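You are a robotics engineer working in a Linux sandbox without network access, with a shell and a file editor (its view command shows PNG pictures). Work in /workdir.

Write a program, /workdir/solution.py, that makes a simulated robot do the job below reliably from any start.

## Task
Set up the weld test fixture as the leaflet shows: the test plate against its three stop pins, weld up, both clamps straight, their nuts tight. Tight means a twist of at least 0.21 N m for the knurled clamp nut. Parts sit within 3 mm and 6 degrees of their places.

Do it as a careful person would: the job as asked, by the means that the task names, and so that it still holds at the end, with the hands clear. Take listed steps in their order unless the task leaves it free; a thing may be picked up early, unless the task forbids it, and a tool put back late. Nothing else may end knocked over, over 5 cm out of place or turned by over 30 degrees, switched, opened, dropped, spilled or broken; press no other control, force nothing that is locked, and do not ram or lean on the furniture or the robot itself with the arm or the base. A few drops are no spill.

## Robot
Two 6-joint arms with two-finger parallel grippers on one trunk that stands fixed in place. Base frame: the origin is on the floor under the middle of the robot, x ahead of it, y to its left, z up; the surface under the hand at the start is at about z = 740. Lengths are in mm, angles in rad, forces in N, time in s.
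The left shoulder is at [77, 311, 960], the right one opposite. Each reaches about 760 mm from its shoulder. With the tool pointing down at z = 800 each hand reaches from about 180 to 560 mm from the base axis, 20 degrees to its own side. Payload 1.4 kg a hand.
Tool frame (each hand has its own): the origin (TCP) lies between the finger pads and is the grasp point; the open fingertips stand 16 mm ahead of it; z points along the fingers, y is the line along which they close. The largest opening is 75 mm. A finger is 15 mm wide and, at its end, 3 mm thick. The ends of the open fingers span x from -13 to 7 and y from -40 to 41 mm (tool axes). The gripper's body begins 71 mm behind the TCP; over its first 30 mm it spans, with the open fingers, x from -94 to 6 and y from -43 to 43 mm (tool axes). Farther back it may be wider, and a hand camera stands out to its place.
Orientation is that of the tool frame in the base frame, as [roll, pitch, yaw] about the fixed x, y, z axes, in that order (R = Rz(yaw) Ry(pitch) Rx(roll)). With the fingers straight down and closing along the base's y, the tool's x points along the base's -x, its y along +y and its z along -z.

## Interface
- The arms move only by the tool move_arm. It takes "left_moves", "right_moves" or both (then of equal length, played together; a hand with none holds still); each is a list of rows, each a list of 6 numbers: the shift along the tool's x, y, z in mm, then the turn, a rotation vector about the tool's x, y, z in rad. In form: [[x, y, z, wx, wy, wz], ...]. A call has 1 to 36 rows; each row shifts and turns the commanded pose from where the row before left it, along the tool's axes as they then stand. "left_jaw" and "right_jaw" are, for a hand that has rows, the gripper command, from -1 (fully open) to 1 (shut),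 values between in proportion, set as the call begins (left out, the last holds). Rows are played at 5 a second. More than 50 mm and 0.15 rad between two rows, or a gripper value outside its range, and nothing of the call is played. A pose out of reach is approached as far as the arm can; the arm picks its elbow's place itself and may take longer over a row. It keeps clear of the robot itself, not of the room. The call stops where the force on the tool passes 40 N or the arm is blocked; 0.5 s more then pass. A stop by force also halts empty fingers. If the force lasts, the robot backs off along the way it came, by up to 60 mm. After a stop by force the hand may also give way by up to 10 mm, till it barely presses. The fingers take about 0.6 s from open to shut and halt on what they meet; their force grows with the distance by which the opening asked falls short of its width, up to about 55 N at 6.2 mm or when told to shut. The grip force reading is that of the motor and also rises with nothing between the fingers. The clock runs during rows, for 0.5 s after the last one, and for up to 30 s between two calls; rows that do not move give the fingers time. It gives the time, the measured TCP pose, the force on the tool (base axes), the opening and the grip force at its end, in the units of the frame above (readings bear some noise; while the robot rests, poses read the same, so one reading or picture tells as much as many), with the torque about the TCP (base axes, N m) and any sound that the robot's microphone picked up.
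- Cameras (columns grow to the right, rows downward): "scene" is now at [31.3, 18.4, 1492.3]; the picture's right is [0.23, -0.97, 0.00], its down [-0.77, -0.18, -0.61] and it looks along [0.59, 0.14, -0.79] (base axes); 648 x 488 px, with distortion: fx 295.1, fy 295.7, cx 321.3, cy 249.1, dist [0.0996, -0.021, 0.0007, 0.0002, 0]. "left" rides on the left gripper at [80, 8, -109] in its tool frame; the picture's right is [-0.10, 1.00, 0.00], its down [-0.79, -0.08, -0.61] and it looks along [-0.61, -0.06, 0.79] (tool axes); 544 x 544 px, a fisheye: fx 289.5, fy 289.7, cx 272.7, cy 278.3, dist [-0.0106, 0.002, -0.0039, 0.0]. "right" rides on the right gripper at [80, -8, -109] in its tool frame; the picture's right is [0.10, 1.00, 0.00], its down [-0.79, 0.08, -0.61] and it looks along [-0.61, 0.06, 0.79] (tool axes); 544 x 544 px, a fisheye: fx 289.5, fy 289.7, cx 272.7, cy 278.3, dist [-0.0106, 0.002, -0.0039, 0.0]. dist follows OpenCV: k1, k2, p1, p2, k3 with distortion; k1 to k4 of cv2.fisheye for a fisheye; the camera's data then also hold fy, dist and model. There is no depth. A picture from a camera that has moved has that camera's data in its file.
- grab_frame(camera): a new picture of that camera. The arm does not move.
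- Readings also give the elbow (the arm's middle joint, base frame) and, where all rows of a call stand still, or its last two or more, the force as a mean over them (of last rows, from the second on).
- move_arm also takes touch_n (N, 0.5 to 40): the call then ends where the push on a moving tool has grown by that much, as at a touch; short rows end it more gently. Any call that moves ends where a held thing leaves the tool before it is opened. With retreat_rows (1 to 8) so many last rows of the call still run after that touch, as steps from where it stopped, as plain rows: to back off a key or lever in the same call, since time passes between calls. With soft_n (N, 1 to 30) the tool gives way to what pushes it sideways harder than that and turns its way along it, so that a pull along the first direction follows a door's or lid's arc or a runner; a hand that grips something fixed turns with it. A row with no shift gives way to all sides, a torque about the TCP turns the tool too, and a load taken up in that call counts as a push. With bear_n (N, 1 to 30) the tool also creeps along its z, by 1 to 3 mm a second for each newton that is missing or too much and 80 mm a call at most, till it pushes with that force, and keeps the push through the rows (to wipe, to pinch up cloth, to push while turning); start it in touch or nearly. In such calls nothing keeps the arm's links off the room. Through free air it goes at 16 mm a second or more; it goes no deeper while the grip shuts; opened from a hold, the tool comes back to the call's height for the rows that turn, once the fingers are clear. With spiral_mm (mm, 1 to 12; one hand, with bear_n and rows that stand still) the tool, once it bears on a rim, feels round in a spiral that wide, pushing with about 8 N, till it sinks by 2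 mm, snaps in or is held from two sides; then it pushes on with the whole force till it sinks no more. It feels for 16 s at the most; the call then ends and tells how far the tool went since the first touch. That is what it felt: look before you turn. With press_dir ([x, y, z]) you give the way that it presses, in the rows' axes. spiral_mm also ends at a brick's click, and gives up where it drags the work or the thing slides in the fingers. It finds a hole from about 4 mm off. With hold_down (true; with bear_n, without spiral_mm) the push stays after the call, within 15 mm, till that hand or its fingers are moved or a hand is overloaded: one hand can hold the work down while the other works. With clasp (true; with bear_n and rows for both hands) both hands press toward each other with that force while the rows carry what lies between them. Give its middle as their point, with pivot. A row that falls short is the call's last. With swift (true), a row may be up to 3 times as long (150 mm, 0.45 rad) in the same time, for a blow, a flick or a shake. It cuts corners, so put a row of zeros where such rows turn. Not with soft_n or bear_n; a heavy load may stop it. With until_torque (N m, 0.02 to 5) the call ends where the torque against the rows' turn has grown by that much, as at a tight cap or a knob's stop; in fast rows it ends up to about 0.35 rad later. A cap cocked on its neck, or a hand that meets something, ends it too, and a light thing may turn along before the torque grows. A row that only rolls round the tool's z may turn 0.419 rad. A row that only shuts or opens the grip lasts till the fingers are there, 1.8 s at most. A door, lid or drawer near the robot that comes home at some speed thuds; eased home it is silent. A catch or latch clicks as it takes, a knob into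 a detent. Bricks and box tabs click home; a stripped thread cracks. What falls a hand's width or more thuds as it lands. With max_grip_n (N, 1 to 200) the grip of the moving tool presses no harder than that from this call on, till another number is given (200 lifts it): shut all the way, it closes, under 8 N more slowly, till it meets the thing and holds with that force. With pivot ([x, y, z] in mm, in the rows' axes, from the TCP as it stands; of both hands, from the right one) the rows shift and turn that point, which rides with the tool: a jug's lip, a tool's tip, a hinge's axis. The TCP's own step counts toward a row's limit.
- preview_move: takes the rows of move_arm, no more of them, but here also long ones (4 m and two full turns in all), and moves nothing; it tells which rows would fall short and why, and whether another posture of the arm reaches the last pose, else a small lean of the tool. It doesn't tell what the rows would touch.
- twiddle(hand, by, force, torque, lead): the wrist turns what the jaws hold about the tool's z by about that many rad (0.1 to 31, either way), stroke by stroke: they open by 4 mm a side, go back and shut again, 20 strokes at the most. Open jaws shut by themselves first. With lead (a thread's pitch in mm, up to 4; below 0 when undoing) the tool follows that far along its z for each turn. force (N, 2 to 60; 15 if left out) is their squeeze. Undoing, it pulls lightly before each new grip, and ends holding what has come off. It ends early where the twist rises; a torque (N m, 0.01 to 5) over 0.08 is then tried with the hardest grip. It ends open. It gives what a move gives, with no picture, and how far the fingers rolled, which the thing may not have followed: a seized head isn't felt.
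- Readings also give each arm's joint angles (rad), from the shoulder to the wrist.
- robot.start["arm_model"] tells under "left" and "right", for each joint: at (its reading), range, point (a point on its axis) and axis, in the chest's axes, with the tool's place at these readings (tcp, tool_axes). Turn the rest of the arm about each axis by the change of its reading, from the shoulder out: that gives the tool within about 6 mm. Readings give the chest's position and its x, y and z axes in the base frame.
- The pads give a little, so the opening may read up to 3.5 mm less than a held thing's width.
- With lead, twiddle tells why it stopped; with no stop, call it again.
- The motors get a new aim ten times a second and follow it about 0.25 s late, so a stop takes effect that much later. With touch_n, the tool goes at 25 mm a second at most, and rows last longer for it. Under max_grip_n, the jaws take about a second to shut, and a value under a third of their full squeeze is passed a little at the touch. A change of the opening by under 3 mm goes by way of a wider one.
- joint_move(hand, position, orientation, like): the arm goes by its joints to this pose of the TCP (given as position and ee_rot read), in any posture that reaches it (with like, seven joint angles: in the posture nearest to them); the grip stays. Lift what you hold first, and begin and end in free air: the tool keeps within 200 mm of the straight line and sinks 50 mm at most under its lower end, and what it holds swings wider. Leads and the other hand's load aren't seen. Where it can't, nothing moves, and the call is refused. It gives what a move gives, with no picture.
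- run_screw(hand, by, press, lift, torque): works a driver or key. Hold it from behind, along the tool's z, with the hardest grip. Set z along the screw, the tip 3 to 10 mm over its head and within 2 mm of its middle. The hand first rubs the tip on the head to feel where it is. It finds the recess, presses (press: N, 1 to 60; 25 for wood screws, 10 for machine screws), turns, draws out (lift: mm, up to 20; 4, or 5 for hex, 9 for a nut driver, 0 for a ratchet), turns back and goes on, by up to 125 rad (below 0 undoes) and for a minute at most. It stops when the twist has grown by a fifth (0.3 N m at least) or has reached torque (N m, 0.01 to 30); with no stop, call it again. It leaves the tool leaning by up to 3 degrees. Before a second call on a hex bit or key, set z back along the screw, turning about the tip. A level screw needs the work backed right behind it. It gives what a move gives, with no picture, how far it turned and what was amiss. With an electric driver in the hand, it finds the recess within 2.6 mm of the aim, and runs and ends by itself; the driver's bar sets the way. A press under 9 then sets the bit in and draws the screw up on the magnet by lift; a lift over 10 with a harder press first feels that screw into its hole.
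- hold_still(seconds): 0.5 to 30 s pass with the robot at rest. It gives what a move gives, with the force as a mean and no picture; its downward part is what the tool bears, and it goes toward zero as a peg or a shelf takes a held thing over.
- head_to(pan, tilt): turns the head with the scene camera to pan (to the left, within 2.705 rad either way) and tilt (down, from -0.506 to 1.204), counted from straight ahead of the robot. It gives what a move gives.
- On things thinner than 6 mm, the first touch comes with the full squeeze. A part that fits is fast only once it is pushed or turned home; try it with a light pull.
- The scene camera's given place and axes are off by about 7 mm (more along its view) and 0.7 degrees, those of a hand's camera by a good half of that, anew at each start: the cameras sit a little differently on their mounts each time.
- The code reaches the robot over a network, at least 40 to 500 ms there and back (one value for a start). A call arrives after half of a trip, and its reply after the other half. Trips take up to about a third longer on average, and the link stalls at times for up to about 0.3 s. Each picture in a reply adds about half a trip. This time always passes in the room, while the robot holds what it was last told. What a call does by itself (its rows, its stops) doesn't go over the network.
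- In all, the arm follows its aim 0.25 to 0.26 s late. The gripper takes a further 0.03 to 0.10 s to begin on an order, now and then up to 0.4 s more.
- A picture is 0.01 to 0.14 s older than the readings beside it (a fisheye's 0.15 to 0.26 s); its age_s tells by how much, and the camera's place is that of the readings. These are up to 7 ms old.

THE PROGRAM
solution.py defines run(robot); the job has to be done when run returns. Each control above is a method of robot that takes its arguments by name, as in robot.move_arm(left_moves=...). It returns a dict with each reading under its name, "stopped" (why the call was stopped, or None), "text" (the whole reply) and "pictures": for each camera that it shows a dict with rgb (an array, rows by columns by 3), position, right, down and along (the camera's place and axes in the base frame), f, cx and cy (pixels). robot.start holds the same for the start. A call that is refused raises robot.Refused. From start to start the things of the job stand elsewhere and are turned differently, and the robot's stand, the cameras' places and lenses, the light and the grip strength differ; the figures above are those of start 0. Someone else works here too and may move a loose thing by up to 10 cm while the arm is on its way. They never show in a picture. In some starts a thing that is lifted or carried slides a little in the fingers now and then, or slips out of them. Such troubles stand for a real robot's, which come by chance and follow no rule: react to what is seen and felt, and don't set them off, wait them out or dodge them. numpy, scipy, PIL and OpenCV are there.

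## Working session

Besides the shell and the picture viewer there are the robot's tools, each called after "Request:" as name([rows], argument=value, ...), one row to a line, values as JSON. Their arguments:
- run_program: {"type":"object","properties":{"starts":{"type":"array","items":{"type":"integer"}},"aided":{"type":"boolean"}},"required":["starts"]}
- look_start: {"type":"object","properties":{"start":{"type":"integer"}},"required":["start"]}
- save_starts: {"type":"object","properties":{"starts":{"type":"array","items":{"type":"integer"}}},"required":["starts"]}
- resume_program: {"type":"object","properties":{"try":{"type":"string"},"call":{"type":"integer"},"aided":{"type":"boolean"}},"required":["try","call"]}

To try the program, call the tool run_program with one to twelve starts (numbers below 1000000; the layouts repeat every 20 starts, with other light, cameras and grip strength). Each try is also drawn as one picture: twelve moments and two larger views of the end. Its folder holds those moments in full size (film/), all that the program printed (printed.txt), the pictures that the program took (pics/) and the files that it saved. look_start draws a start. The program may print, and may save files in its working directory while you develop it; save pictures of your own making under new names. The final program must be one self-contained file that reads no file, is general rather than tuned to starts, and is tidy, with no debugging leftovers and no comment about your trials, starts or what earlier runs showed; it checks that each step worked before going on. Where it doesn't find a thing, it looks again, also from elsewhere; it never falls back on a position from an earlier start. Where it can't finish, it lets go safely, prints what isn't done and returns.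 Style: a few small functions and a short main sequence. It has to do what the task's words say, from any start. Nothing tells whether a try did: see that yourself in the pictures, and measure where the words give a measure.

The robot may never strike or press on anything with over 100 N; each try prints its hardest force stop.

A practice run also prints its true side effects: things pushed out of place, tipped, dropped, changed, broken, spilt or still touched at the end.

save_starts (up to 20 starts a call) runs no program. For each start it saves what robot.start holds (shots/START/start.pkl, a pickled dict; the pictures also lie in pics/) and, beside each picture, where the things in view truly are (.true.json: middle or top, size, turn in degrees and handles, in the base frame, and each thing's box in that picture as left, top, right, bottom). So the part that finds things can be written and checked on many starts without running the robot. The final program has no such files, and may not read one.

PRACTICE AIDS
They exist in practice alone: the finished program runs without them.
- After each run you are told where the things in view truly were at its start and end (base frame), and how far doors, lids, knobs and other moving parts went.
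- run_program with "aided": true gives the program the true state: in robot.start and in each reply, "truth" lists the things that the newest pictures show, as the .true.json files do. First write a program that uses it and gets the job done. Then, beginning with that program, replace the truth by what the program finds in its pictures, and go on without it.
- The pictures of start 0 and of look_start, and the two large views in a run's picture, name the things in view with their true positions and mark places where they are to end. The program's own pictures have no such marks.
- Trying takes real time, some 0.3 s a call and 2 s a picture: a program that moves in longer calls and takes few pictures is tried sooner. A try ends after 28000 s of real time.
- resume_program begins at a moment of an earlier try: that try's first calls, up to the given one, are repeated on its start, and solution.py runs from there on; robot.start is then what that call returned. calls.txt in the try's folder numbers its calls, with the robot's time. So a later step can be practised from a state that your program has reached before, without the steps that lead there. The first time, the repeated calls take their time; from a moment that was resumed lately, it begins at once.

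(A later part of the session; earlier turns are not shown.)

```bash
cd /workdir && cat src/c_vision.py
```

```text
# ---------------------------------------------------------------- fitting shapes to pictures

class View:
    """One picture with its lens and the camera's pose T."""

    def __init__(self, picture):
        self.rgb = picture["rgb"].astype(np.float32)
        self.focal = np.array([picture["f"], picture.get("fy", picture["f"])])
        self.centre = np.array([picture["cx"], picture["cy"]])
        self.fisheye = picture.get("model") == "fisheye"
        dist = list(picture.get("dist", [0] * 5))
        self.bend = (dist if self.fisheye else [dist[0], dist[1], dist[4]])[::-1] + [1]
        axes = np.array([picture["right"], picture["down"], picture["along"]]).T
        self.T = pose(rot(rotvec(axes)), picture["position"])
        self.hands, self.anchored = [], False

    @property
    def eye(self):
        return self.T[:3, 3]

    def project(self, points):
        local = apply(inv(self.T), points)
        off = norm(local[..., :2]) + 1e-9
        t = np.arctan2(off, local[..., 2])
        t = np.minimum(t, 1.5) if self.fisheye else np.tan(np.minimum(t, 1.1))
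        return local[..., :2] * (t * np.polyval(self.bend, t * t) / off)[..., None] * self.focal + self.centre

    def rays(self, pixels):
        bent = (np.asarray(pixels, float) - self.centre) / self.focal
        t = norm(bent)
        for _ in range(6):
            t = norm(bent) / np.polyval(self.bend, t * t)
        t = (t if self.fisheye else np.arctan(t))[..., None]
        return np.concatenate([unit(bent) * np.sin(t), np.cos(t)], -1) @ self.T[:3, :3].T

    def shows(self, pixels, border=4):
        inside = np.all((pixels > border) & (pixels < np.array(self.rgb.shape[1::-1]) - 1 - border), -1)
        return inside & (norm((pixels - self.centre) / self.focal) < (1.02 if self.fisheye else 9))

    def colours(self, pixels):
        return cv2.remap(self.rgb, pixels.astype(np.float32), None, cv2.INTER_CUBIC, borderMode=cv2.BORDER_REPLICATE)


def cast(eye, rays, bodies):
    """Depth and paint of what each ray meets first."""
    depth, paint = np.full(len(rays), np.inf), np.full(len(rays), PAINT["bench"])
    for body in bodies:
        local_eye, local_rays = apply(inv(body.T), eye), rays @ body.T[:3, :3]
        for solid in body.solids + body.patches:
            reach, face = solid.hit(local_eye, local_rays, 1.5 if body.kind == "hand" else 0.)
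            paint = np.where(reach < depth, face, paint)
            depth = np.minimum(depth, reach)
    return depth, paint


class Edges:
    """The visible edge points of some bodies, and how edge-like the picture is across each."""
    STEP = .5

    def __init__(self, view, bodies, scene, span):
        points, directions = map(np.vstack, zip(*(b.edges(view.eye) for b in bodies)))
        scene = list(dict.fromkeys([*bodies, *scene, *view.hands]))
        pixels, sight = view.project(points), points - view.eye
        keep = view.shows(pixels) & (cast(view.eye, unit(sight), scene)[0] > norm(sight) - 1.5)
        points, pixels = points[keep], pixels[keep]
        tangents = view.project(points + directions[keep]) - pixels
        normals = unit(tangents)[:, ::-1] * (1, -1)
        before, after = (cast(view.eye, view.rays(pixels + s * normals), scene)[1] for s in (-1.2, 1.2))
        keep = (before != after) & (np.maximum(before, after) < PAINT["hand"])
        self.view, self.points, self.pixels, self.normals = view, points[keep], pixels[keep], normals[keep]
        self.before, self.after = before[keep], after[keep]
        self.weights = np.minimum(norm(tangents[keep]) / 1.2, 1) * np.where(self.before // 2 == self.after // 2, .4, 1)
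        self.offsets = np.arange(-span, span + .1, self.STEP)
        self.score = self.strength = np.zeros((0, len(self.offsets)))
        if keep.any():
            self.rate()

    def rate(self):
        """Scores each offset by its contrast and by how well the colours on both sides fit."""
        offsets = np.arange(self.offsets[0] - 2, self.offsets[-1] + 2.1, self.STEP)
        line = self.pixels[:, None] + offsets[:, None] * self.normals[:, None]
        sideways = (self.normals[:, ::-1] * (1, -1))[:, None]
        profile = np.mean([self.view.colours(line + s * sideways) for s in (-1.5, -.5, .5, 1.5)], 0).clip(0)
        self.strength = norm(gaussian_filter1d(profile, 1.3, axis=1, order=1))[:, 4:-4] / self.STEP
        logs, palette = np.log(profile + 10), np.log(PALETTE + 10)
        wanted = (palette[self.after] - palette[self.before])[:, None]
        miss = logs[:, 8:] - logs[:, :-8] - wanted
        tint, wanted_tint = (norm(v - v.mean(-1, keepdims=True)) for v in (miss, wanted))
        light = .3 + .3 * np.abs(wanted.mean(-1)) + .4 * wanted_tint
        fit = np.exp(-.5 * (miss.mean(-1) / light) ** 2 - .5 * (tint / (.09 + .4 * wanted_tint)) ** 2)
        contrast = self.strength / (profile[:, 4:-4].mean(-1) + 40)
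        peak = self.strength >= maximum_filter1d(self.strength, 5, axis=1)
        peak[:, [0, -1]] = False
        self.score = peak * fit * contrast ** 2 / (contrast ** 2 + .05 ** 2)

    def slopes(self, T):
        """How far each edge moves across itself for a twist along the axes of T."""
        moved = (apply(nudged(T, twist * 1e-4) @ inv(T), self.points) for twist in np.eye(6))
        return np.stack([np.sum((self.view.project(m) - self.pixels) * self.normals, 1) for m in moved], 1) * 1e4


def search(score, weights, offsets, slopes, centre, spread):
    """Coarse search for the twist that lays the most edge points on edges of the picture."""
    random, rows = np.random.default_rng(0), np.arange(len(score))
    best, seeds = centre, centre[None]
    for scale in (1.2, .6, .3, .15, .07):
        blur = max(np.sqrt(np.mean(np.sum((slopes * spread) ** 2, 1))) * scale * .3, .7) / Edges.STEP
        field = np.max([np.roll(score, k, 1) * np.exp(-.5 * (k / blur) ** 2)
                        for k in range(-int(2.5 * blur), int(2.5 * blur) + 1)], 0)
        twists = seeds[random.integers(len(seeds), size=700)] + random.normal(size=(700, 6)) * spread * scale
        twists[0] = best
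        columns = np.round((twists @ slopes.T - offsets[0]) / Edges.STEP).astype(int)
        merit = (field[rows, columns.clip(0, len(offsets) - 1)] * (columns >= 0) * (columns < len(offsets))) @ weights
        seeds = twists[np.argsort(.2 * np.sum(((twists - centre) / spread) ** 2, 1) - merit)[:8]]
        best = seeds[0]
    return best


def settle(score, strength, weights, offsets, slopes, twist, centre, spread):
    """Robust least squares on the nearest edges: the twist, its information and each point's agreement."""
    rows = np.arange(len(score))
    for width in (1.5, 1., .7, .5, .5):
        expected = slopes @ twist
        column = np.argmax(score * np.exp(-.5 * ((offsets - expected[:, None]) / (1.5 * width)) ** 2), 1)
        column = column.clip(1, len(offsets) - 2)
        a, b, c = (strength[rows, column + k] for k in (-1, 0, 1))
        found = offsets[column] + Edges.STEP * np.clip((c - a) / (2 * np.maximum(2 * b - a - c, 1e-6)), -.5, .5)
        trust = weights * score[rows, column] / (1 + ((found - expected) / width) ** 2) ** 2 / .4 ** 2
        information = slopes.T @ (slopes * trust[:, None])
        twist = np.linalg.solve(information + np.diag(spread ** -2.), slopes.T @ (trust * found) + centre / spread ** 2)
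    return twist, information, (np.abs(found - slopes @ twist) < 1.) & (score[rows, column] > .2)


class Fit:
    """Moves the bodies, or with of_camera the one view and its hand, until edges and pictures agree."""

    def __init__(self, views, bodies, scene, spread, of_camera=False, frame=None):
        movers = [views[0], *views[0].hands[:1]] if of_camera else bodies
        prior = frame = movers[-1].T if frame is None else frame
        links, spread = [inv(frame) @ m.T for m in movers], np.maximum(spread, 1e-5)
        self.share, self.count, self.information = 0., 0., np.zeros((6, 6))
        reach = np.max(spread[:3]) + np.max(spread[3:]) * (150 if of_camera else 30)
        nearest = max(min(norm(v.eye - frame[:3, 3]) for v in views), 100)
        for first, span in ((True, int(np.clip(800 * reach / nearest, 5, 45))), (False, 4), (False, 3)):
            sets = [Edges(view, bodies, scene, span) for view in views]
            score, strength, weights = (np.concatenate([getattr(e, name) for e in sets])
                                        for name in ("score", "strength", "weights"))
            if len(weights) < 6:
                break
            slopes = np.vstack([e.slopes(frame) for e in sets]) * (-1 if of_camera else 1)
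            centre, offsets = twist_between(frame, prior), sets[0].offsets
            twist = search(score, weights, offsets, slopes, centre, spread) if first else np.zeros(6)
            twist, self.information, agree = settle(score, strength, weights, offsets, slopes, twist, centre, spread)
            frame = nudged(frame, twist)
            for mover, link in zip(movers, links):
                mover.T = frame @ link
            self.count, self.share = weights @ agree, weights @ agree / weights.sum()
            #D self.sets, self.agree = sets, agree
        self.change = twist_between(prior, frame)
        #D fitted(self, views, bodies, of_camera)
```

```bash
cd /workdir && cat src/d_arm.py
```

```text
# ---------------------------------------------------------------- arm kinematics

JOINT_RANGE = np.array([(-2.58, 3.02), (-1.53, 2.05), (.24, 3.05), (-1.53, 1.53), (.04, 3.10), (-2.05, 2.05)])
UPPER_ARM, FOREARM, ELBOW_STRAIGHT, WRIST_LINK = 264., 252.2, .2402, 74.
WRIST_TO_TOOL = np.array([44., 0., 166.4])
FLIP = np.diag([-1., 1, -1])


def forward(q, sign):
    """Tool poses, and the places of elbow, wrist pitch joint, wrist and wrist motor, for joint angles."""
    q = np.moveaxis(np.asarray(q), -1, 0)
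    out = np.stack([np.cos(q[0]), -sign * np.sin(q[0]), 0 * q[0]], -1)
    pitch = q[1] + q[2] + q[3]

    def link(length, angle):
        return length * (np.sin(angle)[..., None] * out + np.cos(angle)[..., None] * UP)

    elbow = (60, 300 * sign, 960) + 20 * out + link(UPPER_ARM, q[1])
    knuckle = elbow + link(FOREARM, q[1] + q[2] - ELBOW_STRAIGHT)
    wrist = knuckle + link(WRIST_LINK, pitch)
    R = (Rotation.from_euler("ZYX", np.stack([-sign * q[0], pitch - np.pi, sign * (q[4] - np.pi / 2)], -1))
         * Rotation.from_rotvec(sign * q[5][..., None] * UP)).as_matrix() @ FLIP
    return pose(R, wrist + R @ WRIST_TO_TOOL), (elbow, knuckle, wrist, wrist + link(75, pitch - np.pi / 2))


def inverse(T, sign, offsets=0.):
    """Joint angles for tool poses, and how far (rad) they stay from limits and full stretch."""
    R = T[..., :3, :3]
    wrist = T[..., :3, 3] - R @ WRIST_TO_TOOL - (60, 300 * sign, 960)
    heading = np.arctan2(wrist[..., 1], wrist[..., 0])
    rest = (Rotation.from_rotvec(-heading[..., None] * UP) * Rotation.from_matrix(R @ FLIP)).as_matrix()
    pitch = np.arctan2(rest[..., 0, 2], rest[..., 2, 2]) + np.pi
    swing, roll = -np.arcsin(rest[..., 1, 2].clip(-1, 1)), np.arctan2(rest[..., 1, 0], rest[..., 1, 1])
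    x, z = norm(wrist[..., :2]) - 20 - WRIST_LINK * np.sin(pitch), wrist[..., 2] - WRIST_LINK * np.cos(pitch)
    cosine = (x * x + z * z - UPPER_ARM ** 2 - FOREARM ** 2) / (2 * UPPER_ARM * FOREARM)
    bend = np.arccos(cosine.clip(-1, 1))
    lift = np.arctan2(x, z) - np.arctan2(FOREARM * np.sin(bend), UPPER_ARM + FOREARM * np.cos(bend))
    elbow = bend + ELBOW_STRAIGHT
    q = np.stack([-sign * heading, lift, elbow, pitch - lift - elbow, sign * swing + np.pi / 2, sign * roll], -1) - offsets
    spare = np.minimum(q - JOINT_RANGE[:, 0], JOINT_RANGE[:, 1] - q) - (.1, .1, .3, .08, .15, .08)
    return q, spare.min(-1) - np.maximum(cosine - 1, 0) * 10


class Calibration:
    """Kalman filter for how the true tool pose differs from the one that the motors report.

    Its state holds joint offsets, shift and lean of the arm's base, sag under weight, a tool offset, a drift that
    fades as the arm moves, and for the first joint, which no weight preloads, the backlash and where it stands in it.
    """
    OFFSET, SHIFT, LEAN, SAG, TOOL, DRIFT = (slice(*ends) for ends in itertools.pairwise((0, 6, 9, 11, 16, 22, 28)))
    BACKLASH, SLACK = 28, 29
    DRIFT_SIZE = np.array([.7, .7, .7, .002, .002, .002])

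    def __init__(self, sign):
        self.sign, self.state = sign, np.zeros(30)
        self.state[self.SAG], self.state[self.BACKLASH] = (-.003, -.003, -.003, -.008, -.002), .0025
        self.cov = np.diag(np.r_[.015, .015, .015, .05, .03, .02, 10, 10, 8, .008, .008, .001, .003, .003, .004, .001,
                                 2, 2, 2.5, [.006] * 3, self.DRIFT_SIZE, .0006, .002] ** 2)

    def joint_errors(self, q, state):
        heights = forward(q + np.eye(7, 6, -1) * 1e-3, self.sign)[0][:, 2] @ (-44, 0, -110, 1)
        levers, sag = (heights[1:] - heights[0]) * 10, state[self.SAG]
        errors = state[self.OFFSET] + np.r_[state[self.SLACK], sag[:4] * levers[1:5], 0]
        errors[4] += sag[4] * np.tanh(levers[4] / .05)
        return errors

    def base(self, state):
        """The base's shift is counted so that joint offsets cancel in the middle of the workspace."""
        middle = np.array([.2, .6, 1.4, .9, 1.57, .2])
        read, true = forward([middle, middle + state[self.OFFSET]], self.sign)[0][:, :3, 3]
        return turned(pose(p=state[self.SHIFT] + read - true), np.r_[state[self.LEAN], 0], read)

    def true_pose(self, reading, change=0.):
        state, q = self.state + change, inverse(reading, self.sign)[0]
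        T = forward(q + self.joint_errors(q + state[self.OFFSET], state), self.sign)[0]
        return nudged(self.base(state) @ T, state[self.TOOL] + state[self.DRIFT])

    def joints_for(self, T):
        bare = inv(self.base(self.state)) @ T @ inv(nudged(np.eye(4), self.state[self.TOOL] + self.state[self.DRIFT]))
        return inverse(bare, self.sign, self.state[self.OFFSET])

    def commands_for(self, start, poses):
        """Commands that take up the backlash where the first joint must turn, and else rest in its middle."""
        commands, yaw = [], self.joints_for(start)[0][0]
        for q in self.joints_for(np.array(poses))[0]:
            way = np.sign(q[0] - yaw) * (abs(q[0] - yaw) > .0007)
            yaw, links = q[0] if way else yaw, q + self.state[self.OFFSET]
            motors = links - self.joint_errors(links, self.state)
            motors[0] = q[0] + way * self.state[self.BACKLASH]
            commands.append(forward(motors, self.sign)[0])
        return commands

    def moved(self, distance, yaw_steps):
        keep = np.exp(-.02 - distance / 100)
        change, noise = np.eye(30), np.zeros(30)
        change[self.DRIFT] *= keep
        noise[self.DRIFT] = self.DRIFT_SIZE * np.sqrt(1 - keep ** 2)
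        slack, backlash = self.state[[self.SLACK, self.BACKLASH]]
        noise[self.SLACK] = .0004
        for step in yaw_steps:
            slack -= step
            if abs(slack) > backlash:
                side, noise[self.SLACK] = (.2 * np.sign(step), .002) if abs(step) > .012 else (np.sign(slack), .0005)
                slack, change[self.SLACK] = side * backlash, side * change[self.BACKLASH]
        self.state, self.cov = change @ self.state, change @ self.cov @ change.T + np.diag(noise ** 2)
        self.state[self.SLACK] = slack

    def slopes(self, reading):
        T = self.true_pose(reading)
        return np.stack([twist_between(T, self.true_pose(reading, d)) for d in np.eye(30) * 1e-4], 1) * 1e4

    def spread(self, reading):
        H = self.slopes(reading)
        return np.sqrt(np.diag(H @ self.cov @ H.T))

    def observe(self, reading, seen, information):
        H = self.slopes(reading)
        noise = np.linalg.inv(information + np.diag([1e-3] * 3 + [10] * 3)) + np.diag([.1] * 3 + [.0005] * 3) ** 2
        gain = self.cov @ H.T @ np.linalg.inv(H @ self.cov @ H.T + noise)
        self.state = self.state + gain @ twist_between(self.true_pose(reading), seen)
        self.cov = self.cov - gain @ H @ self.cov


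# ---------------------------------------------------------------- one arm

STILL = [0.] * 6


def rows_between(A, B, step, turn=.13):
    """Rows for move_arm that lead straight from pose A to pose B."""
    twist = twist_between(A, B)
    n = int(max(norm(twist[:3]) / step, norm(twist[3:]) / turn)) + 1
    return [(np.r_[rot(-twist[3:] * i / n) @ twist[:3], twist[3:]] / n).tolist() for i in range(n)]


class Arm:
    """An arm with its gripper and camera. T is the best estimate of the true tool pose."""

    def __init__(self, robot, side):
        self.robot, self.side, self.sign = robot, side, 1 if side == "left" else -1
        self.calibration = Calibration(self.sign)
        self.held = self.grip = self.other = None
        self.take(robot.start)
        self.estimate()
        self.command, self.free_moves = self.reading, 0
        self.given_mount = self.mount = inv(self.reading) @ View(robot.start["pictures"][side]).T

    def take(self, reply):
        self.reading = pose(Rotation.from_euler("xyz", reply[self.side + "_ee_rot"]).as_matrix(),
                            reply[self.side + "_position"])
        self.force, self.torque = (np.array(reply[self.side + name]) for name in ("_ft_force", "_ft_torque"))
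        self.opening, self.stopped = reply[self.side + "_grip_width"], reply["stopped"]

    def estimate(self):
        self.T = self.calibration.true_pose(self.reading)
        if self.held:
            self.held.T = self.T @ self.grip

    def carry(self, view):
        """Sets a view of this hand's camera where the arm now holds it."""
        self.estimate()
        view.T, view.hands = self.T @ self.mount, [self.body(), self.other.body()]
        return view

    def load(self):
        return apply(self.grip, self.held.outline()) if self.held else None

    def play(self, rows, opening=None, **options):
        """Plays rows from the commanded pose on, and keeps track of that pose."""
        if opening is not None:
            options[self.side + "_jaw"] = float(np.clip(1 - opening / 37.5, -1, 1))
        for start in range(0, len(rows), 36):
            batch, before = rows[start:start + 36], self.reading
            path = list(itertools.accumulate(np.array(batch), nudged, initial=self.command))
            self.take(self.robot.move_arm(**{self.side + "_moves": batch}, **options))
            self.command = self.reading if self.stopped else path[-1]
            yaws = inverse(np.array([before, *([] if self.stopped else path[1:-1]), self.reading]), self.sign)[0][:, 0]
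            self.calibration.moved(sum(norm(row[:3]) + 150 * norm(row[3:]) for row in batch), np.diff(yaws))
            self.estimate()
            if self.stopped:
                break
        if self.held and self.opening < WIDTH[self.held.kind] * .75 - 1.5:
            part, self.held = self.held, None
            raise Lost(part)

    def move(self, *poses, step=30., turn=.13, wait=0, rest=0, free=True, **options):
        """Goes straight through true tool poses. In free air the reading corrects the remembered command."""
        aims = [self.command] + self.calibration.commands_for(self.T, poses)
        rows = [row for a, b in itertools.pairwise(aims) for row in rows_between(a, b, step, turn)]
        self.play([STILL] * wait + rows + [STILL] * rest, **options)
        if free:
            self.free_moves += 1
            miss = twist_between(self.command, self.reading)
            self.command = nudged(self.command, miss * (.7 if norm(miss[:3]) > 7 else 1 / min(self.free_moves + 1, 15)))

    def follow(self, path, **options):
        """Goes along closely spaced poses, skipping those that a row can span, and slows down at the end."""
        kept = [path[0]]
        for here, ahead in itertools.pairwise(path[1:]):
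            twist = twist_between(kept[-1], ahead)
            if norm(twist[:3]) > 25 or norm(twist[3:]) > .11:
                kept.append(here)
        last = twist_between(kept[-1], path[-1])
        self.move(*kept[1:], *(nudged(kept[-1], last * s) for s in (.65, 1)), rest=1, **options)

    def reach(self, T, within=1., tries=3, **options):
        """Moves, then corrects until the soft joints have truly got there."""
        for _ in range(tries):
            self.move(T, **options)
            if norm((apply(self.T, PINCH) - apply(T, PINCH)) * (1, 1, .6)) < within or self.stopped:
                break

    def set_jaws(self, opening, rows=3, **options):
        self.play([STILL] * rows, opening, **options)

    def body(self, T=None):
        """The hand and forearm as solids, for hiding things in pictures and for keeping clear of them."""
        T = self.T if T is None else T
        elbow, knuckle, wrist, motor = (apply(inv(T), p) for p in forward(inverse(T, self.sign)[0], self.sign)[1])
        half = max(self.opening / 2 + 34, 45)
        lens, behind = apply(self.mount, [(0, 0, -.5), (0, 0, -22)])
        return Body("hand", [*fingers(self.opening), prism(rectangle(-94, 8, -half, half), -72, -52, "hand"),
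                             prism(rectangle(-94, 6, -45, 45), -101, -72, "hand"),
                             prism(circle(33, -44, 0, 8), -200, -101, "hand"),
                             beam(lens - 2 * self.mount[:3, 2], behind, 11), beam(behind, np.array([-20., 0, -125]), 5),
                             beam(elbow, knuckle, 40), beam(knuckle, wrist, 48),
                             beam(wrist, 1.45 * motor - .45 * wrist, 40)], T=T)

    def spheres(self, tools, opening):
        """Centres (for each tool pose), radii and wanted clearances of spheres that cover the hand and forearm."""
        rows = []
        for z in (14, 9, 4, -2, -9, -17, -26, -36, -46, -56):
            far, inner, outer = (np.interp(-z, [-f[0] for f in FINGER], [f[i] for f in FINGER]) for i in (1, 2, 3))
            r = min((outer - inner) / 2, 6)
            rows += [(x, side * (opening / 2 + y), z, r) for side in (1, -1)
                     for x in np.linspace(far + r, 6.5 - r, int((6.5 - far) / (5 + r)) + 2)
                     for y in np.linspace(inner + r, outer - r, int((outer - inner) / 12.1) + 1)]
        half = max(opening / 2 + 24, 35)
        rows += [(x, y, -62, 11) for x in np.linspace(-84, -2, 6) for y in np.linspace(-half, half, 8)]
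        rows += [(x, y, -86, 16) for x in np.linspace(-79, -9, 4) for y in np.linspace(-30, 30, 4)]
        rows += [(-44, 0, z, 33) for z in (-115, -140, -166)]
        camera = apply(self.mount, list(itertools.product((-5.5, 5.5), (-5.5, 5.5), (-4, -15))))
        rows += [(*c, 5.5) for c in camera] + [(*c, 7) for c in np.linspace(camera.mean(0), (-20, 0, -125), 10)]
        rows = np.array(rows)
        elbow, knuckle, wrist, motor = forward(inverse(tools, self.sign)[0], self.sign)[1]
        links = np.stack([motor, knuckle, (knuckle + wrist) / 2, .75 * knuckle + .25 * elbow, (knuckle + elbow) / 2], 1)
        centres = np.concatenate([rows[:, :3] @ tools[:, :3, :3].transpose(0, 2, 1) + tools[:, None, :3, 3], links], 1)
        return centres, np.r_[rows[:, 3], [48] * 5], np.r_[np.minimum(1 + .08 * (14 - rows[:, 2]), 10), [15] * 5]
```

```bash
cd /workdir && cat src/e_finding.py src/f_cell.py src/g_survey.py
```

```text
# ---------------------------------------------------------------- finding things

def in_work_area(points):
    return (np.abs(points[..., 0] - 530) < 290) & (np.abs(points[..., 1]) < 600)


def surface_points(view, rays, depth):
    return view.eye + rays * np.minimum(depth, (BENCH_Z - view.eye[2]) / np.minimum(rays[:, 2], -1e-3))[:, None]


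class Evidence:
    """For each paint, how much better it explains each pixel than the known scene does."""

    def __init__(self, view, scene):
        self.view, self.scene, self.stride = view, [*scene, *view.hands], 2 if view.fisheye else 1
        rgb = (cv2.GaussianBlur(view.rgb, (3, 3), 0) if view.fisheye else view.rgb)[::self.stride, ::self.stride]
        shape = rgb.shape[:2]
        pixels = np.stack(np.mgrid[:shape[0], :shape[1]][::-1], -1).reshape(-1, 2) * self.stride
        rays = view.rays(pixels)
        depth, paint = cast(view.eye, rays, self.scene)
        points = surface_points(view, rays, depth)
        usable = view.shows(pixels) & (paint < PAINT["hand"])
        area = usable & in_work_area(points)
        self.rays, self.points = rays.reshape(*shape, 3), points.reshape(*shape, 3)
        self.depth, self.usable, self.area, paint = (a.reshape(shape) for a in (depth, usable, area, paint))
        bench = rgb[self.area & (paint == PAINT["bench"])]
        self.logs = np.log(rgb * PALETTE[PAINT["bench"]] / (np.median(bench, 0) + 1 if len(bench) else 80) + 8)
        self.known = np.maximum(self.likelihood(PAINT["bench"]), -.5)
        for p in np.unique(paint):
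            near = cv2.dilate((paint == p).astype(np.uint8), np.ones((3, 3))) > 0
            self.known[near] = np.maximum(self.known[near], self.likelihood(p, near))
        self.maps = {}

    def likelihood(self, paint, where=slice(None)):
        wanted = np.log(PALETTE[paint] + 8)
        miss = self.logs[where] - wanted
        light = miss.mean(-1)
        tint = .06 + .18 * norm(wanted - wanted.mean())
        shade = np.where(light < 0, .9 if paint == PAINT["bench"] else .45, .33)
        return -.5 * (light / shade) ** 2 - .5 * (norm(miss - light[..., None]) / tint) ** 2 - 2 * np.log(tint)

    def gain(self, paint):
        if paint not in self.maps:
            self.maps[paint] = (np.tanh((self.likelihood(paint) - self.known) / 3) * self.usable).astype(np.float32)
        return self.maps[paint]

    def match(self, body, slack):
        """Best total and mean gain of the body's picture within some mm of its pose, and that pose."""
        corners = apply(body.T, np.vstack([s.corners for s in body.solids]))
        middle = corners.mean(0)
        pad = int(slack * self.view.focal[0] / norm(middle - self.view.eye) / self.stride) + 1
        pixels = self.view.project(corners) / self.stride
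        (x0, y0), (x1, y1) = np.clip([pixels.min(0), pixels.max(0) + 2], pad, np.array(self.depth.shape[::-1]) - pad).astype(int)
        if x1 <= x0 or y1 <= y0:
            return 0., 0., body.T
        depth, paint = (a.reshape(y1 - y0, -1) for a in cast(self.view.eye, self.rays[y0:y1, x0:x1].reshape(-1, 3), [body]))
        seen = depth < self.depth[y0:y1, x0:x1]
        total = np.zeros((2 * pad + 1, 2 * pad + 1))
        for p in np.unique(paint[seen]):
            total += cv2.matchTemplate(self.gain(p)[y0 - pad:y1 + pad, x0 - pad:x1 + pad],
                                       (seen & (paint == p)).astype(np.float32), cv2.TM_CCORR)
        shift = (np.array(np.unravel_index(total.argmax(), total.shape))[::-1] - pad) * self.stride
        ray = self.view.rays(self.view.project(middle) + shift)
        found = self.view.eye + ray * (middle[2] - self.view.eye[2]) / min(ray[2], -.05)
        return total.max(), total.max() / max(seen.sum(), 1), shifted(body.T, (found - middle) * (1, 1, 0))

    def spots(self, body, count):
        """Places on the known surfaces where the body's main colour gathers."""
        solid = body.solids[0]
        scale = self.view.focal[0] / np.median(norm(self.points[self.area] - self.view.eye)) / self.stride
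        heat = np.maximum(self.gain(solid.paint), self.gain(solid.paint + 1)).clip(0) * self.area
        size = max(.35 * solid.radius * scale, 1.2)
        heat = cv2.GaussianBlur(heat, (0, 0), size) - cv2.GaussianBlur(np.maximum(heat, self.known < 3), (0, 0), 3 * size)
        for _ in range(count):
            y, x = np.unravel_index(heat.argmax(), heat.shape)
            if heat[y, x] > .04:
                yield self.points[y, x]
            cv2.circle(heat, (int(x), int(y)), int(3 * size) + 1, 0., -1)

    def find(self, body, rests):
        """Looks for the body, in any of some resting poses, all over the picture; gives the best quality and pose."""
        rough, results, before = [], [(0., None)], body.T
        for spot in self.spots(body, 10):
            matches = []
            for rest in rests:
                middle, ray = apply(rest, body.solids[0].middle), unit(spot - self.view.eye)
                body.T = shifted(rest, spot + (ray * middle[2] / ray[2] - middle) * (1, 1, 0))
                matches.append(self.match(body, 4 + .3 * body.solids[0].radius))
            rough.append(max(matches, key=lambda m: m[0]))
        for _, _, body.T in sorted(rough, key=lambda m: -m[1])[:4]:
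            fit = Fit([self.view], [body], self.scene, np.array([3, 3, 0, 0, 0, .08]), frame=pose(p=body.T[:3, 3]))
            if fit.count > 4 and in_work_area(body.T[:3, 3]):
                results.append((self.match(body, 1)[1] * fit.share, body.T))
        body.T = before
        #D note("  find", body.kind, [("%.2f" % q, T[:2, 3].round()) for q, T in results[1:]])
        return max(results, key=lambda r: r[0])


# ---------------------------------------------------------------- seeing and moving in the work cell

def line(A, B, step=12., turn=.1):
    """Poses along the straight way from A to B."""
    twist = twist_between(A, B)
    n = int(max(norm(twist[:3]) / step, norm(twist[3:]) / turn)) + 1
    return np.array([nudged(A, twist * s) for s in np.linspace(0, 1, n + 1)])


def raised(T, height):
    return shifted(T, UP * height)


class Cell:
    """The robot and what it knows of the things on the bench."""

    def __init__(self, robot):
        self.robot = robot
        self.arms = self.left, self.right = Arm(robot, "left"), Arm(robot, "right")
        self.left.other, self.right.other = self.right, self.left
        self.fixture = make("fixture")
        self.things, self.placed, self.calibrated = [make("trunk", np.eye(4))], [], False

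    def without(self, *bodies):
        return [b for b in self.things if b not in bodies]

    def scene_picture(self, pan=0.):
        self.robot.head_to(pan=pan, tilt=.95)
        view = View(self.robot.grab_frame(camera="scene")["pictures"]["scene"])
        if self.fixture in self.things:
            self.anchor(view, np.array([12, 12, 3, .002, .002, .012]), self.fixture.T)
        view.hands = [arm.body() for arm in self.arms]
        return view

    def picture(self, arm):
        view = View(self.robot.grab_frame(camera=arm.side)["pictures"][arm.side])
        arm.reading = view.T @ inv(arm.given_mount)
        return arm.carry(view)

    def anchor(self, view, spread, frame=None):
        """Corrects the view's pose by the fixture, if that shows well."""
        before = view.T
        fit = Fit([view], [self.fixture], self.things, spread, of_camera=True, frame=frame)
        if fit.share > .5 and fit.count > 40:
            return fit
        view.T = before
        return None

    def look(self, arm):
        """A hand picture; where it shows the fixture, it also calibrates the arm."""
        view = self.picture(arm)
        fit = self.anchor(view, 1.3 * arm.calibration.spread(arm.reading))
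        #D was = arm.T
        if fit:
            arm.calibration.observe(arm.reading, view.T @ inv(arm.mount), fit.information)
        view.anchored = bool(fit)
        #D arm.estimate(); note("  look", arm.side, bool(fit) and "%.2f/%d" % (fit.share, fit.count), tw(was, arm.T))
        return arm.carry(view)

    def clearance(self, arm, tools, opening, things, load=None):
        """For each tool pose, the room in mm between each bit of the hand or its load and the things or bench."""
        centres, radii, wanted = arm.spheres(tools, opening)
        radii = radii + wanted
        if load is not None:
            centres = np.concatenate([centres, load @ tools[:, :3, :3].transpose(0, 2, 1) + tools[:, None, :3, 3]], 1)
            radii = np.r_[radii, np.zeros(len(load))]
        room = np.minimum(centres[..., 2] - BENCH_Z - radii, 40)
        radii = np.broadcast_to(radii, room.shape)
        for body in things:
            local = apply(inv(body.T), centres)
            for solid in body.solids:
                near = norm(local - solid.middle) < solid.radius + radii + room
                room[near] = np.minimum(room[near], solid.distance(local[near]) - radii[near] - 12 * (body.kind == "hand"))
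        return room

    def route(self, arm, goal, height):
        """Up to a height, across by the joints, and down to the goal."""
        start = arm.calibration.true_pose(arm.command)
        tops = [raised(T, max(height - T[2, 3], 0)) for T in (start, goal)]
        joints = inverse(np.array(tops), arm.sign)[0]
        across = forward(np.linspace(*joints, int(np.abs(joints[1] - joints[0]).max() / .03) + 2), arm.sign)[0]
        return np.concatenate([line(start, tops[0]), across, line(tops[1], goal)])

    def travel(self, arm, goal, opening=None, make_way=True):
        """Moves through free air by the lowest way that keeps clear of everything."""
        things, best = self.without(arm.held) + [arm.other.body()], (-np.inf, None)
        for height in (0, 820, 850, 880, 920, 970, 1030):
            path = self.route(arm, goal, height)
            room = self.clearance(arm, path, max(opening or 0, arm.opening), things, arm.load()).min(1)
            gone = np.r_[0, np.cumsum(norm(np.diff(path[:, :2, 3], axis=0)))]
            wanted = np.minimum(np.minimum(room[0] + .3 * gone, room[-1] + .3 * (gone[-1] - gone)) - 2, 15)
            spare = arm.calibration.joints_for(path)[1]
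            merit = min((room - wanted).min(), 100 * (spare.min() - min(spare[0], spare[-1], 0) + .05))
            best = max(best, (merit, path), key=lambda b: b[0])
            if merit >= 0:
                break
        #D note("  travel", arm.side, goal[:3, 3], "height", height, "merit %.1f" % best[0])
        if best[0] < 0 and self.clearance(arm, best[1], 75, [arm.other.body()]).min() < 0 and make_way:
            self.park(arm.other)
            return self.travel(arm, goal, opening, make_way=False)
        if best[0] < -14:
            raise Trouble(f"no free way for the {arm.side} arm")
        arm.follow(best[1], opening=opening)
        if arm.stopped:
            raise Trouble(f"the {arm.side} arm was stopped on its way")

    def park(self, arm):
        goal = aimed((260, 460 * arm.sign, 990), 0, 0)
        if norm(arm.T[:3, 3] - goal[:3, 3]) > 40:
            self.travel(arm, goal, make_way=False)

    def calibrate(self, arm):
        """Learns where the camera sits by the fingers, and where the arm is by the fixture."""
        views, side = [], arm.sign
        for place, heading, tilt in (((-200, 220, 170), -45, 10), ((-90, 150, 130), -45, 30), ((-130, 50, 130), -10, 35),
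                                     ((-40, 170, 130), -60, 50), ((-230, 120, 120), -30, 20), ((-150, 300, 130), -60, 15)):
            self.travel(arm, aimed(apply(self.fixture.T, np.multiply(place, (1, side, 1))), side * heading * DEG, tilt * DEG), 75)
            views.append(self.look(arm))
        if sum(view.anchored for view in views) < 3:
            raise Trouble(f"the {arm.side} camera does not find the fixture")

    def find_mount(self, arm):
        """Fits the open fingers to the hand's own pictures of the bare bench."""
        views = []
        for y in (440, 360):
            self.travel(arm, aimed((330, y * arm.sign, 920), 0, -15 * DEG), 75)
            views.append(self.picture(arm))
            views[-1].T, views[-1].hands = arm.given_mount, []
        model = Body("fingers", fingers(arm.opening, "black"), T=np.eye(4))
        fit = Fit(views, [model], [], np.array([5, 5, 5, .007, .007, .007]), frame=arm.given_mount)
        #D note("mount", arm.side, "%.2f" % fit.share, fit.change * U6)
        if fit.share < .4:
            raise Trouble(f"the {arm.side} camera does not find its fingers")
        arm.mount = inv(model.T) @ arm.given_mount


# ---------------------------------------------------------------- the survey

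def spun(rest, span, step=10):
    return [flat(yaw=a * DEG) @ rest for a in range(-span // 2, span // 2, step)]


RESTS = dict(fixture=spun(flat(z=BLOCK), 80), shield=spun(flat(z=8), 180), rack=spun(flat(z=BLOCK), 180),
             plate=spun(flat(), 180), clamp=spun(flat(), 360), nut=[flat()], washer=[flat()])
QUALITY = dict(fixture=.25, plate=.3, clamp=.3, washer=.1)


def overviews(cell):
    """Pictures of the bench from the head, then from the hands."""
    for arm in cell.arms:
        cell.park(arm)
    yield cell.scene_picture()
    for pan in (-.3, .3):
        yield cell.scene_picture(pan)
    for arm in cell.arms[::-1] if cell.calibrated else ():
        for x, y in ((430, 380), (560, 330), (520, 180), (400, 120)):
            cell.travel(arm, aimed((x, y * arm.sign, 900), -25 * DEG * arm.sign, (x - 450) / 10 * DEG), 75)
            yield cell.look(arm)
        cell.park(arm)


def search_view(cell, view, body):
    quality, T = Evidence(view, cell.without(body)).find(body, RESTS[body.kind])
    if quality < QUALITY.get(body.kind, .15):
        return False
    body.T, cell.things = T, cell.without(body) + [body]
    if body.kind == "shield":
        cell.things.append(make("stand", raised(T, 14)))
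    if body.kind == "rack":
        evidence = Evidence(view, cell.things)
        for hole in RACK_HOLES:
            cell.things.append(max((make(kind, T @ flat(*hole)) for kind in PEGS), key=lambda b: evidence.match(b, 2)[1]))
    return True


def locate(cell, bodies):
    for view in overviews(cell):
        bodies = [body for body in bodies if not search_view(cell, view, body)]
        if not bodies:
            return
    raise Trouble("not found: " + ", ".join(body.kind for body in bodies))


def survey(cell):
    locate(cell, [cell.fixture, make("shield"), make("rack")])
    for arm in cell.arms:
        cell.find_mount(arm)
        cell.calibrate(arm)
        cell.park(arm)
    cell.calibrated = True
    locate(cell, [make(kind) for kind in ("plate", "clamp", "clamp", "nut", "nut", "washer", "washer")])
```

```bash
cd /workdir && cat src/h_handling.py src/i_steps.py; cat dev/head.py build.py dev/fake.py
```

```text
# ---------------------------------------------------------------- picking and guiding parts

TILTS, HEADINGS = np.arange(-42, 76, 3) * DEG, np.arange(-125, 126, 5) * DEG
WIDTH = dict(button=18., pin=14., post=18., plate=50., clamp=22., washer=22.3, nut=32., shield=3.)
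GRIP_HEIGHT = dict(button=4.5, pin=8., post=8., plate=4., clamp=4., washer=3., nut=8.)
ROUND = (*PEGS, "washer", "nut")


def pinching(point, heading, tilt):
    return aimed(point, heading, tilt) @ pose(p=-PINCH)


def stance_costs(cell, arm, point, opening, things):
    """How awkward each tilt (rows) and heading (columns) is for pinching at a point."""
    tools = pinching(point, HEADINGS, TILTS[:, None]).reshape(-1, 4, 4)
    spare = np.minimum(*(arm.calibration.joints_for(raised(tools, h))[1] for h in (0, 50)))
    cost, reached = np.full(len(tools), np.inf), spare > -.1
    if reached.any():
        room = cell.clearance(arm, tools[reached], opening, things)
        cost[reached] = ((np.maximum(.2 - spare[reached], 0) / .15) ** 2 + np.maximum(-room.min(1), 0) ** 2
                         + .2 * np.exp(-np.maximum(room, 0) / 3).sum(1))
    return cost.reshape(len(TILTS), -1) + (TILTS[:, None] - .5) ** 2


def watch(cell, worker, tool, part):
    """Brings the other hand's camera to where it sees the part from the side while the worker is at the tool pose."""
    helper, points = worker.other, apply(part.T, part.outline())
    target, hands = points.mean(0), [worker.body(raised(tool, h)) for h in (0, 60)]
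    things = cell.without(worker.held)
    own_sight = unit(target - apply(tool, worker.mount[:3, 3]))

    def worth(T):
        eye = apply(T, helper.mount[:3, 3])
        seen = cast(eye, unit(points - eye), things + hands[:1] + [helper.body(T)])[0] > norm(points - eye) - 1
        return seen.mean() * min(norm(np.cross(own_sight, unit(target - eye))), .85) / norm(target - eye)

    bearing, dip, distance, turn, tilt = np.array(list(itertools.product(
        np.arange(30, 101, 14) * -helper.sign * DEG, (.5, .75), (230, 290, 360), (0, .4 * helper.sign), (1.15, 1.35)))).T
    tools = aimed(target - aimed((0, 0, 0), bearing, np.pi / 2 - dip)[:, :3, 2] * distance[:, None], bearing + turn, tilt - dip)
    tools = np.concatenate([[helper.T], tools @ pose(p=-helper.mount[:3, 3])])
    fine = (helper.calibration.joints_for(tools)[1] > .03) & (cell.clearance(helper, tools, 75, things + hands).min(1) > 15)
    if fine.any():
        best = max(np.flatnonzero(fine), key=lambda i: worth(tools[i]) * (1.25 if i == 0 else 1))
        #D note("  watch", best, fine.sum(), "%.2f" % (worth(tools[best]) * 250), np.c_[bearing / DEG, dip / DEG, distance, turn, tilt][best - 1])
        if best:
            cell.travel(helper, tools[best], 75, make_way=False)


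def refit(cell, views, part, spread):
    """Fits a resting part to pictures; it keeps its pose where that fails."""
    before = part.T
    turn = 0 if part.kind in ROUND else spread / 60
    fit = Fit(views, [part], cell.things, np.array([spread, spread, 1.2, 0, 0, turn]), frame=pose(p=part.T[:3, 3]))
    #D note("  refit", part.kind, "%.2f/%d" % (fit.share, fit.count), fit.change * U6)
    if fit.share < .5:
        part.T = before
    return fit.share >= .5


def measure(cell, arm, spread=2.):
    """Fits the held part to pictures from both hands."""
    views, part = [cell.look(arm.other), cell.look(arm)], arm.held
    turn = spread / 40
    fit = Fit(views, [part], cell.things, np.array([spread, spread, spread, turn, turn, 0 if part.kind in ROUND else turn]))
    #D note("  measure", part.kind, "%.2f/%d" % (fit.share, fit.count), fit.change * U6, "sd", (np.sqrt(np.diag(np.linalg.inv(fit.information[:5, :5] + 1e-3 * np.eye(5)))) * U6[:5]).round(2).tolist())
    if fit.share > .45:
        arm.grip = inv(arm.T) @ part.T
    arm.estimate()
    return fit.share > .45


def pick(cell, arm, part, heading, tilt):
    width, views = WIDTH[part.kind], []

    def grasp():
        return pinching(part.T[:3, 3] + UP * GRIP_HEIGHT[part.kind], heading, tilt)

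    for height, spread in ((65, 6), (part.solids[0].corners[:, 2].max() + 4, 2)):
        cell.travel(arm, raised(grasp(), height), width + 16)
        views.append(cell.look(arm))
        if not refit(cell, views, part, spread):
            raise Trouble(f"the {part.kind} is not where it was")
    arm.reach(raised(grasp(), 3), step=10)
    arm.reach(grasp(), .8, 3)
    #D note("  at grasp", tw(grasp(), arm.T), arm.force); cell.picture(arm)
    arm.set_jaws(0)
    #D note("  closed", tw(grasp(), arm.T), arm.force, arm.opening)
    if not width - 4.5 < arm.opening < width + 2:
        raise Trouble(f"the {part.kind} was not gripped")
    if part.kind in ROUND:
        part.T = flat(*part.T[:3, 3], heading)
    arm.held, arm.grip = part, inv(arm.T) @ part.T
    arm.move(raised(arm.T, 16), step=4, free=False)
    #D note("  lifted", tw(grasp(), arm.T), arm.force, arm.opening)
    arm.move(raised(arm.T, 25))


def set_peg(cell, kind, hole):
    arm = cell.left
    part = next(b for b in cell.things if b.kind == kind and b not in cell.placed)
    seat = apply(cell.fixture.T, (*hole, 0))
    lift, things = UP * GRIP_HEIGHT[kind], cell.without(part)
    take, put = (stance_costs(cell, arm, p + lift, WIDTH[kind] + gap, things) for p, gap in ((part.T[:3, 3], 16), (seat, 6)))
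    row = np.argmin(take.min(1) + put.min(1))
    tilt, heading = TILTS[row], HEADINGS[put[row].argmin()]
    #D note("PEG", kind, hole, "tilt %.0f pick %.0f put %.0f cost %.1f %.1f" % (tilt / DEG, HEADINGS[take[row].argmin()] / DEG, heading / DEG, take[row].min(), put[row].min()))
    pick(cell, arm, part, HEADINGS[take[row].argmin()], tilt)
    goal = flat(*seat, heading)
    hover = raised(goal, SHANK + 4)
    watch(cell, arm, hover @ inv(arm.grip), make(kind, hover))
    cell.travel(arm, raised(hover, 12) @ inv(arm.grip))
    for _ in range(2):
        measure(cell, arm)
        for _ in range(4):
            arm.move(hover @ inv(arm.grip), rest=1)
            #D note("  hover", tw(hover, part.T), arm.force)
            if norm(part.T[:2, 3] - seat[:2]) < .5:
                break
    measure(cell, arm)
    #D note("  hover", tw(hover, part.T), arm.force)
    free = arm.force[2]
    arm.move(raised(goal, 7) @ inv(arm.grip), step=3, free=False)
    #D note("  down", tw(goal, part.T), arm.force)
    if part.T[2, 3] - seat[2] > 9:
        measure(cell, arm)
        #D note("  blocked", tw(goal, part.T))
        arm.play([[0.] * 6] * 3, bear_n=8, spiral_mm=3, press_dir=(-arm.T[2, :3]).tolist())
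        arm.command = arm.reading
        #D note("  spiral", tw(goal, part.T), arm.force)
    arm.move(raised(goal, -3) @ inv(arm.grip), step=3, free=False)
    #D note("  home", tw(goal, part.T), arm.force)
    arm.set_jaws(WIDTH[kind] + 6)
    arm.held, part.T = None, goal
    arm.move(raised(arm.T, 35), step=8)
    refit(cell, [cell.look(arm.other), cell.look(arm)], part, 2)
    cell.placed.append(part)
    #D checkpoint(cell, kind)


def run(robot):
    cell = Cell(robot)
    survey(cell)
    #D checkpoint(cell, "survey")
    for kind, holes in HOLES.items():
        for hole in holes:
            set_peg(cell, kind, hole)
# ---- development harness
import pickle as _pickle, time as _time, os as _os, traceback as _tb
np.set_printoptions(suppress=True, precision=1, linewidth=200)
U6 = np.array([1, 1, 1, 57.3, 57.3, 57.3])
_D = dict(n=0, log=None, cell=None)
def note(*a):
    if _D['log'] is None: _D['log'] = open(_D.get('logname', 'log.txt'), 'w')
    print(_D['n'], *a, file=_D['log'], flush=True)
def tw(A, B):
    "world shift and turn (deg) from A to B"
    return np.r_[B[:3, 3] - A[:3, 3], rotvec(B[:3, :3] @ A[:3, :3].T) * 57.3]
def fitted(fit, views, bodies, of_camera): pass
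class _Rec:
    def __init__(s, robot):
        s.r, s.start, s.Refused, s.f = robot, robot.start, robot.Refused, open('replies.pkl', 'wb')
        s.dump('start', {}, robot.start)
    def dump(s, name, k, reply):
        if isinstance(reply, dict):
            reply = dict(reply, pictures={c: dict(p, rgb=None) for c, p in reply.get('pictures', {}).items()})
        _pickle.dump((name, k, reply), s.f); s.f.flush()
    def __getattr__(s, name):
        def call(**k):
            _D['n'] += 1
            try: reply = getattr(s.r, name)(**k)
            except s.Refused as e:
                s.dump(name, k, str(e)); note('REFUSED', name, e); raise
            s.dump(name, k, reply)
            if reply.get('stopped'): note('STOPPED', reply['stopped'])
            for l in reply.get('text', '').split('\n'):
                if 'sound' in l.lower() or 'heard' in l.lower(): note('SOUND', l)
            return reply
        return call
class _P(_pickle.Pickler):
    def persistent_id(s, o):
        if type(o).__name__ in ('_Rec', 'Replay'): return ('robot',)
        if isinstance(o, type) and globals().get(o.__name__) is o and o.__name__ != 'Rotation': return ('class', o.__name__)
        if isinstance(o, Solid): return ('solid',)
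def checkpoint(cell, tag, **extra):
    note('CHECKPOINT', tag)
    if not _D.get('replay'):
        with open('cp%04d.pkl' % _D['n'], 'wb') as f: _P(f).dump((cell, extra))
def restore(robot, data):
    import io, base64
    class U(_pickle.Unpickler):
        def persistent_load(s, k): return robot if k[0] == 'robot' else globals()[k[1]] if k[0] == 'class' else None
    cell, extra = U(io.BytesIO(base64.b64decode(data))).load()
    for b in cell.things: b.solids, b.patches = map(list, SHAPES[b.kind])
    return cell, extra
"""build.py final | dev [extra.py] [resume RUNDIR CALL]"""
import sys,glob,re,base64
src=''.join(open(f).read() for f in sorted(glob.glob('/workdir/src/*.py')))
a=sys.argv[1:]
def build(a):
    if a[0]=='final': return re.sub(r'^ *#D .*\n','',src,flags=re.M)
    s=re.sub(r'^( *)#D ',r'\1',src,flags=re.M)+'\n\n'+open('/workdir/dev/head.py').read()+'\nRESUME=None\n'
    if 'resume' in a:
        i=a.index('resume'); d=glob.glob(f'/workdir/runs/{a[i+1]}*')[0]
        s+=f'RESUME={base64.b64encode(open(f"{d}/cp{int(a[i+2]):04d}.pkl","rb").read())!r}\n_D["n"]=_D["n0"]={int(a[i+2])}\n'
    for f in a:
        if f.endswith('.py'): s+='\n'+open(f).read()
    return s+'''
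_run=run
def run(robot):
    try: _run(_Rec(robot))
    except Exception: note(_tb.format_exc()); print('CRASH', _tb.format_exc()[-300:])
'''
if __name__=='__main__': open('/workdir/solution.py','w').write(build(a))
"""A kinematic stand-in robot that renders the models; only for catching code errors before a real try."""
import sys,pickle,json,copy,time
sys.path.insert(0,'/workdir'); import build
st=int(sys.argv[1]); exec(build.build(['dev']+sys.argv[2:])); _D.update(replay=True,logname='/workdir/tmp/fake.log')
src=open('/workdir/tmp/pal.py').read(); exec(src[src.index('KIND='):src.index("if __name__")])
FX={0:(611,43),2:(560,-10),9:(620,-10),13:(602,52)}
class Fake:
    class Refused(Exception): pass
    def __init__(s):
        s.start=pickle.load(open(f'/workdir/shots/{st}/start.pkl','rb')); s.A={k:Arm(s,k) for k in ('left','right')}; s.B=truth_bodies(st)+[make('fixture',flat(*FX[st],762))]
    def reply(s):
        r=dict(stopped=None,text='',pictures={},time=0)
        for k,a in s.A.items(): r.update({k+'_position':a.T[:3,3].tolist(),k+'_ee_rot':Rotation.from_matrix(a.T[:3,:3]).as_euler('xyz'),k+'_ft_force':[0,0,0.],k+'_ft_torque':[0,0,0.],k+'_grip_width':a.opening})
        return r
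    def head_to(s,**k): return s.reply()
    def move_arm(s,**k):
        for side,a in s.A.items():
            if side+'_jaw' in k:
                w=(1-k[side+'_jaw'])*37.5; a.held=None; a.opening=w
                for b in s.B:
                    if b.kind in WIDTH and WIDTH[b.kind]>w and b.solids[0].distance(apply(inv(b.T)@a.T,PINCH))<0: a.held=b; a.grip=inv(a.T)@b.T; a.opening=WIDTH[b.kind]
            for r in k.get(side+'_moves',[]):
                assert norm(r[:3])<=50 and norm(r[3:])<=.15; a.T=nudged(a.T,np.array(r))
            if a.held: a.held.T=a.T@a.grip
        return s.reply()
    def grab_frame(s,camera):
        p=dict(s.start['pictures'][camera]); v=View(p)
        if camera!='scene':
            v.T=s.A[camera].T@s.A[camera].mount; p.update(position=v.T[:3,3],right=v.T[:3,0],down=v.T[:3,1],along=v.T[:3,2])
        h,w=v.rgb.shape[:2]; px=np.stack(np.mgrid[:h,:w][::-1],-1).reshape(-1,2); H=[a.body() for a in s.A.values()]
        for b in H: b.kind='h'
        p['rgb']=cv2.GaussianBlur(PALETTE[cast(v.eye,v.rays(px),s.B+H)[1]].reshape(h,w,3),(0,0),.7).astype(np.uint8)
        return dict(pictures={camera:p})
_run(Fake())
```

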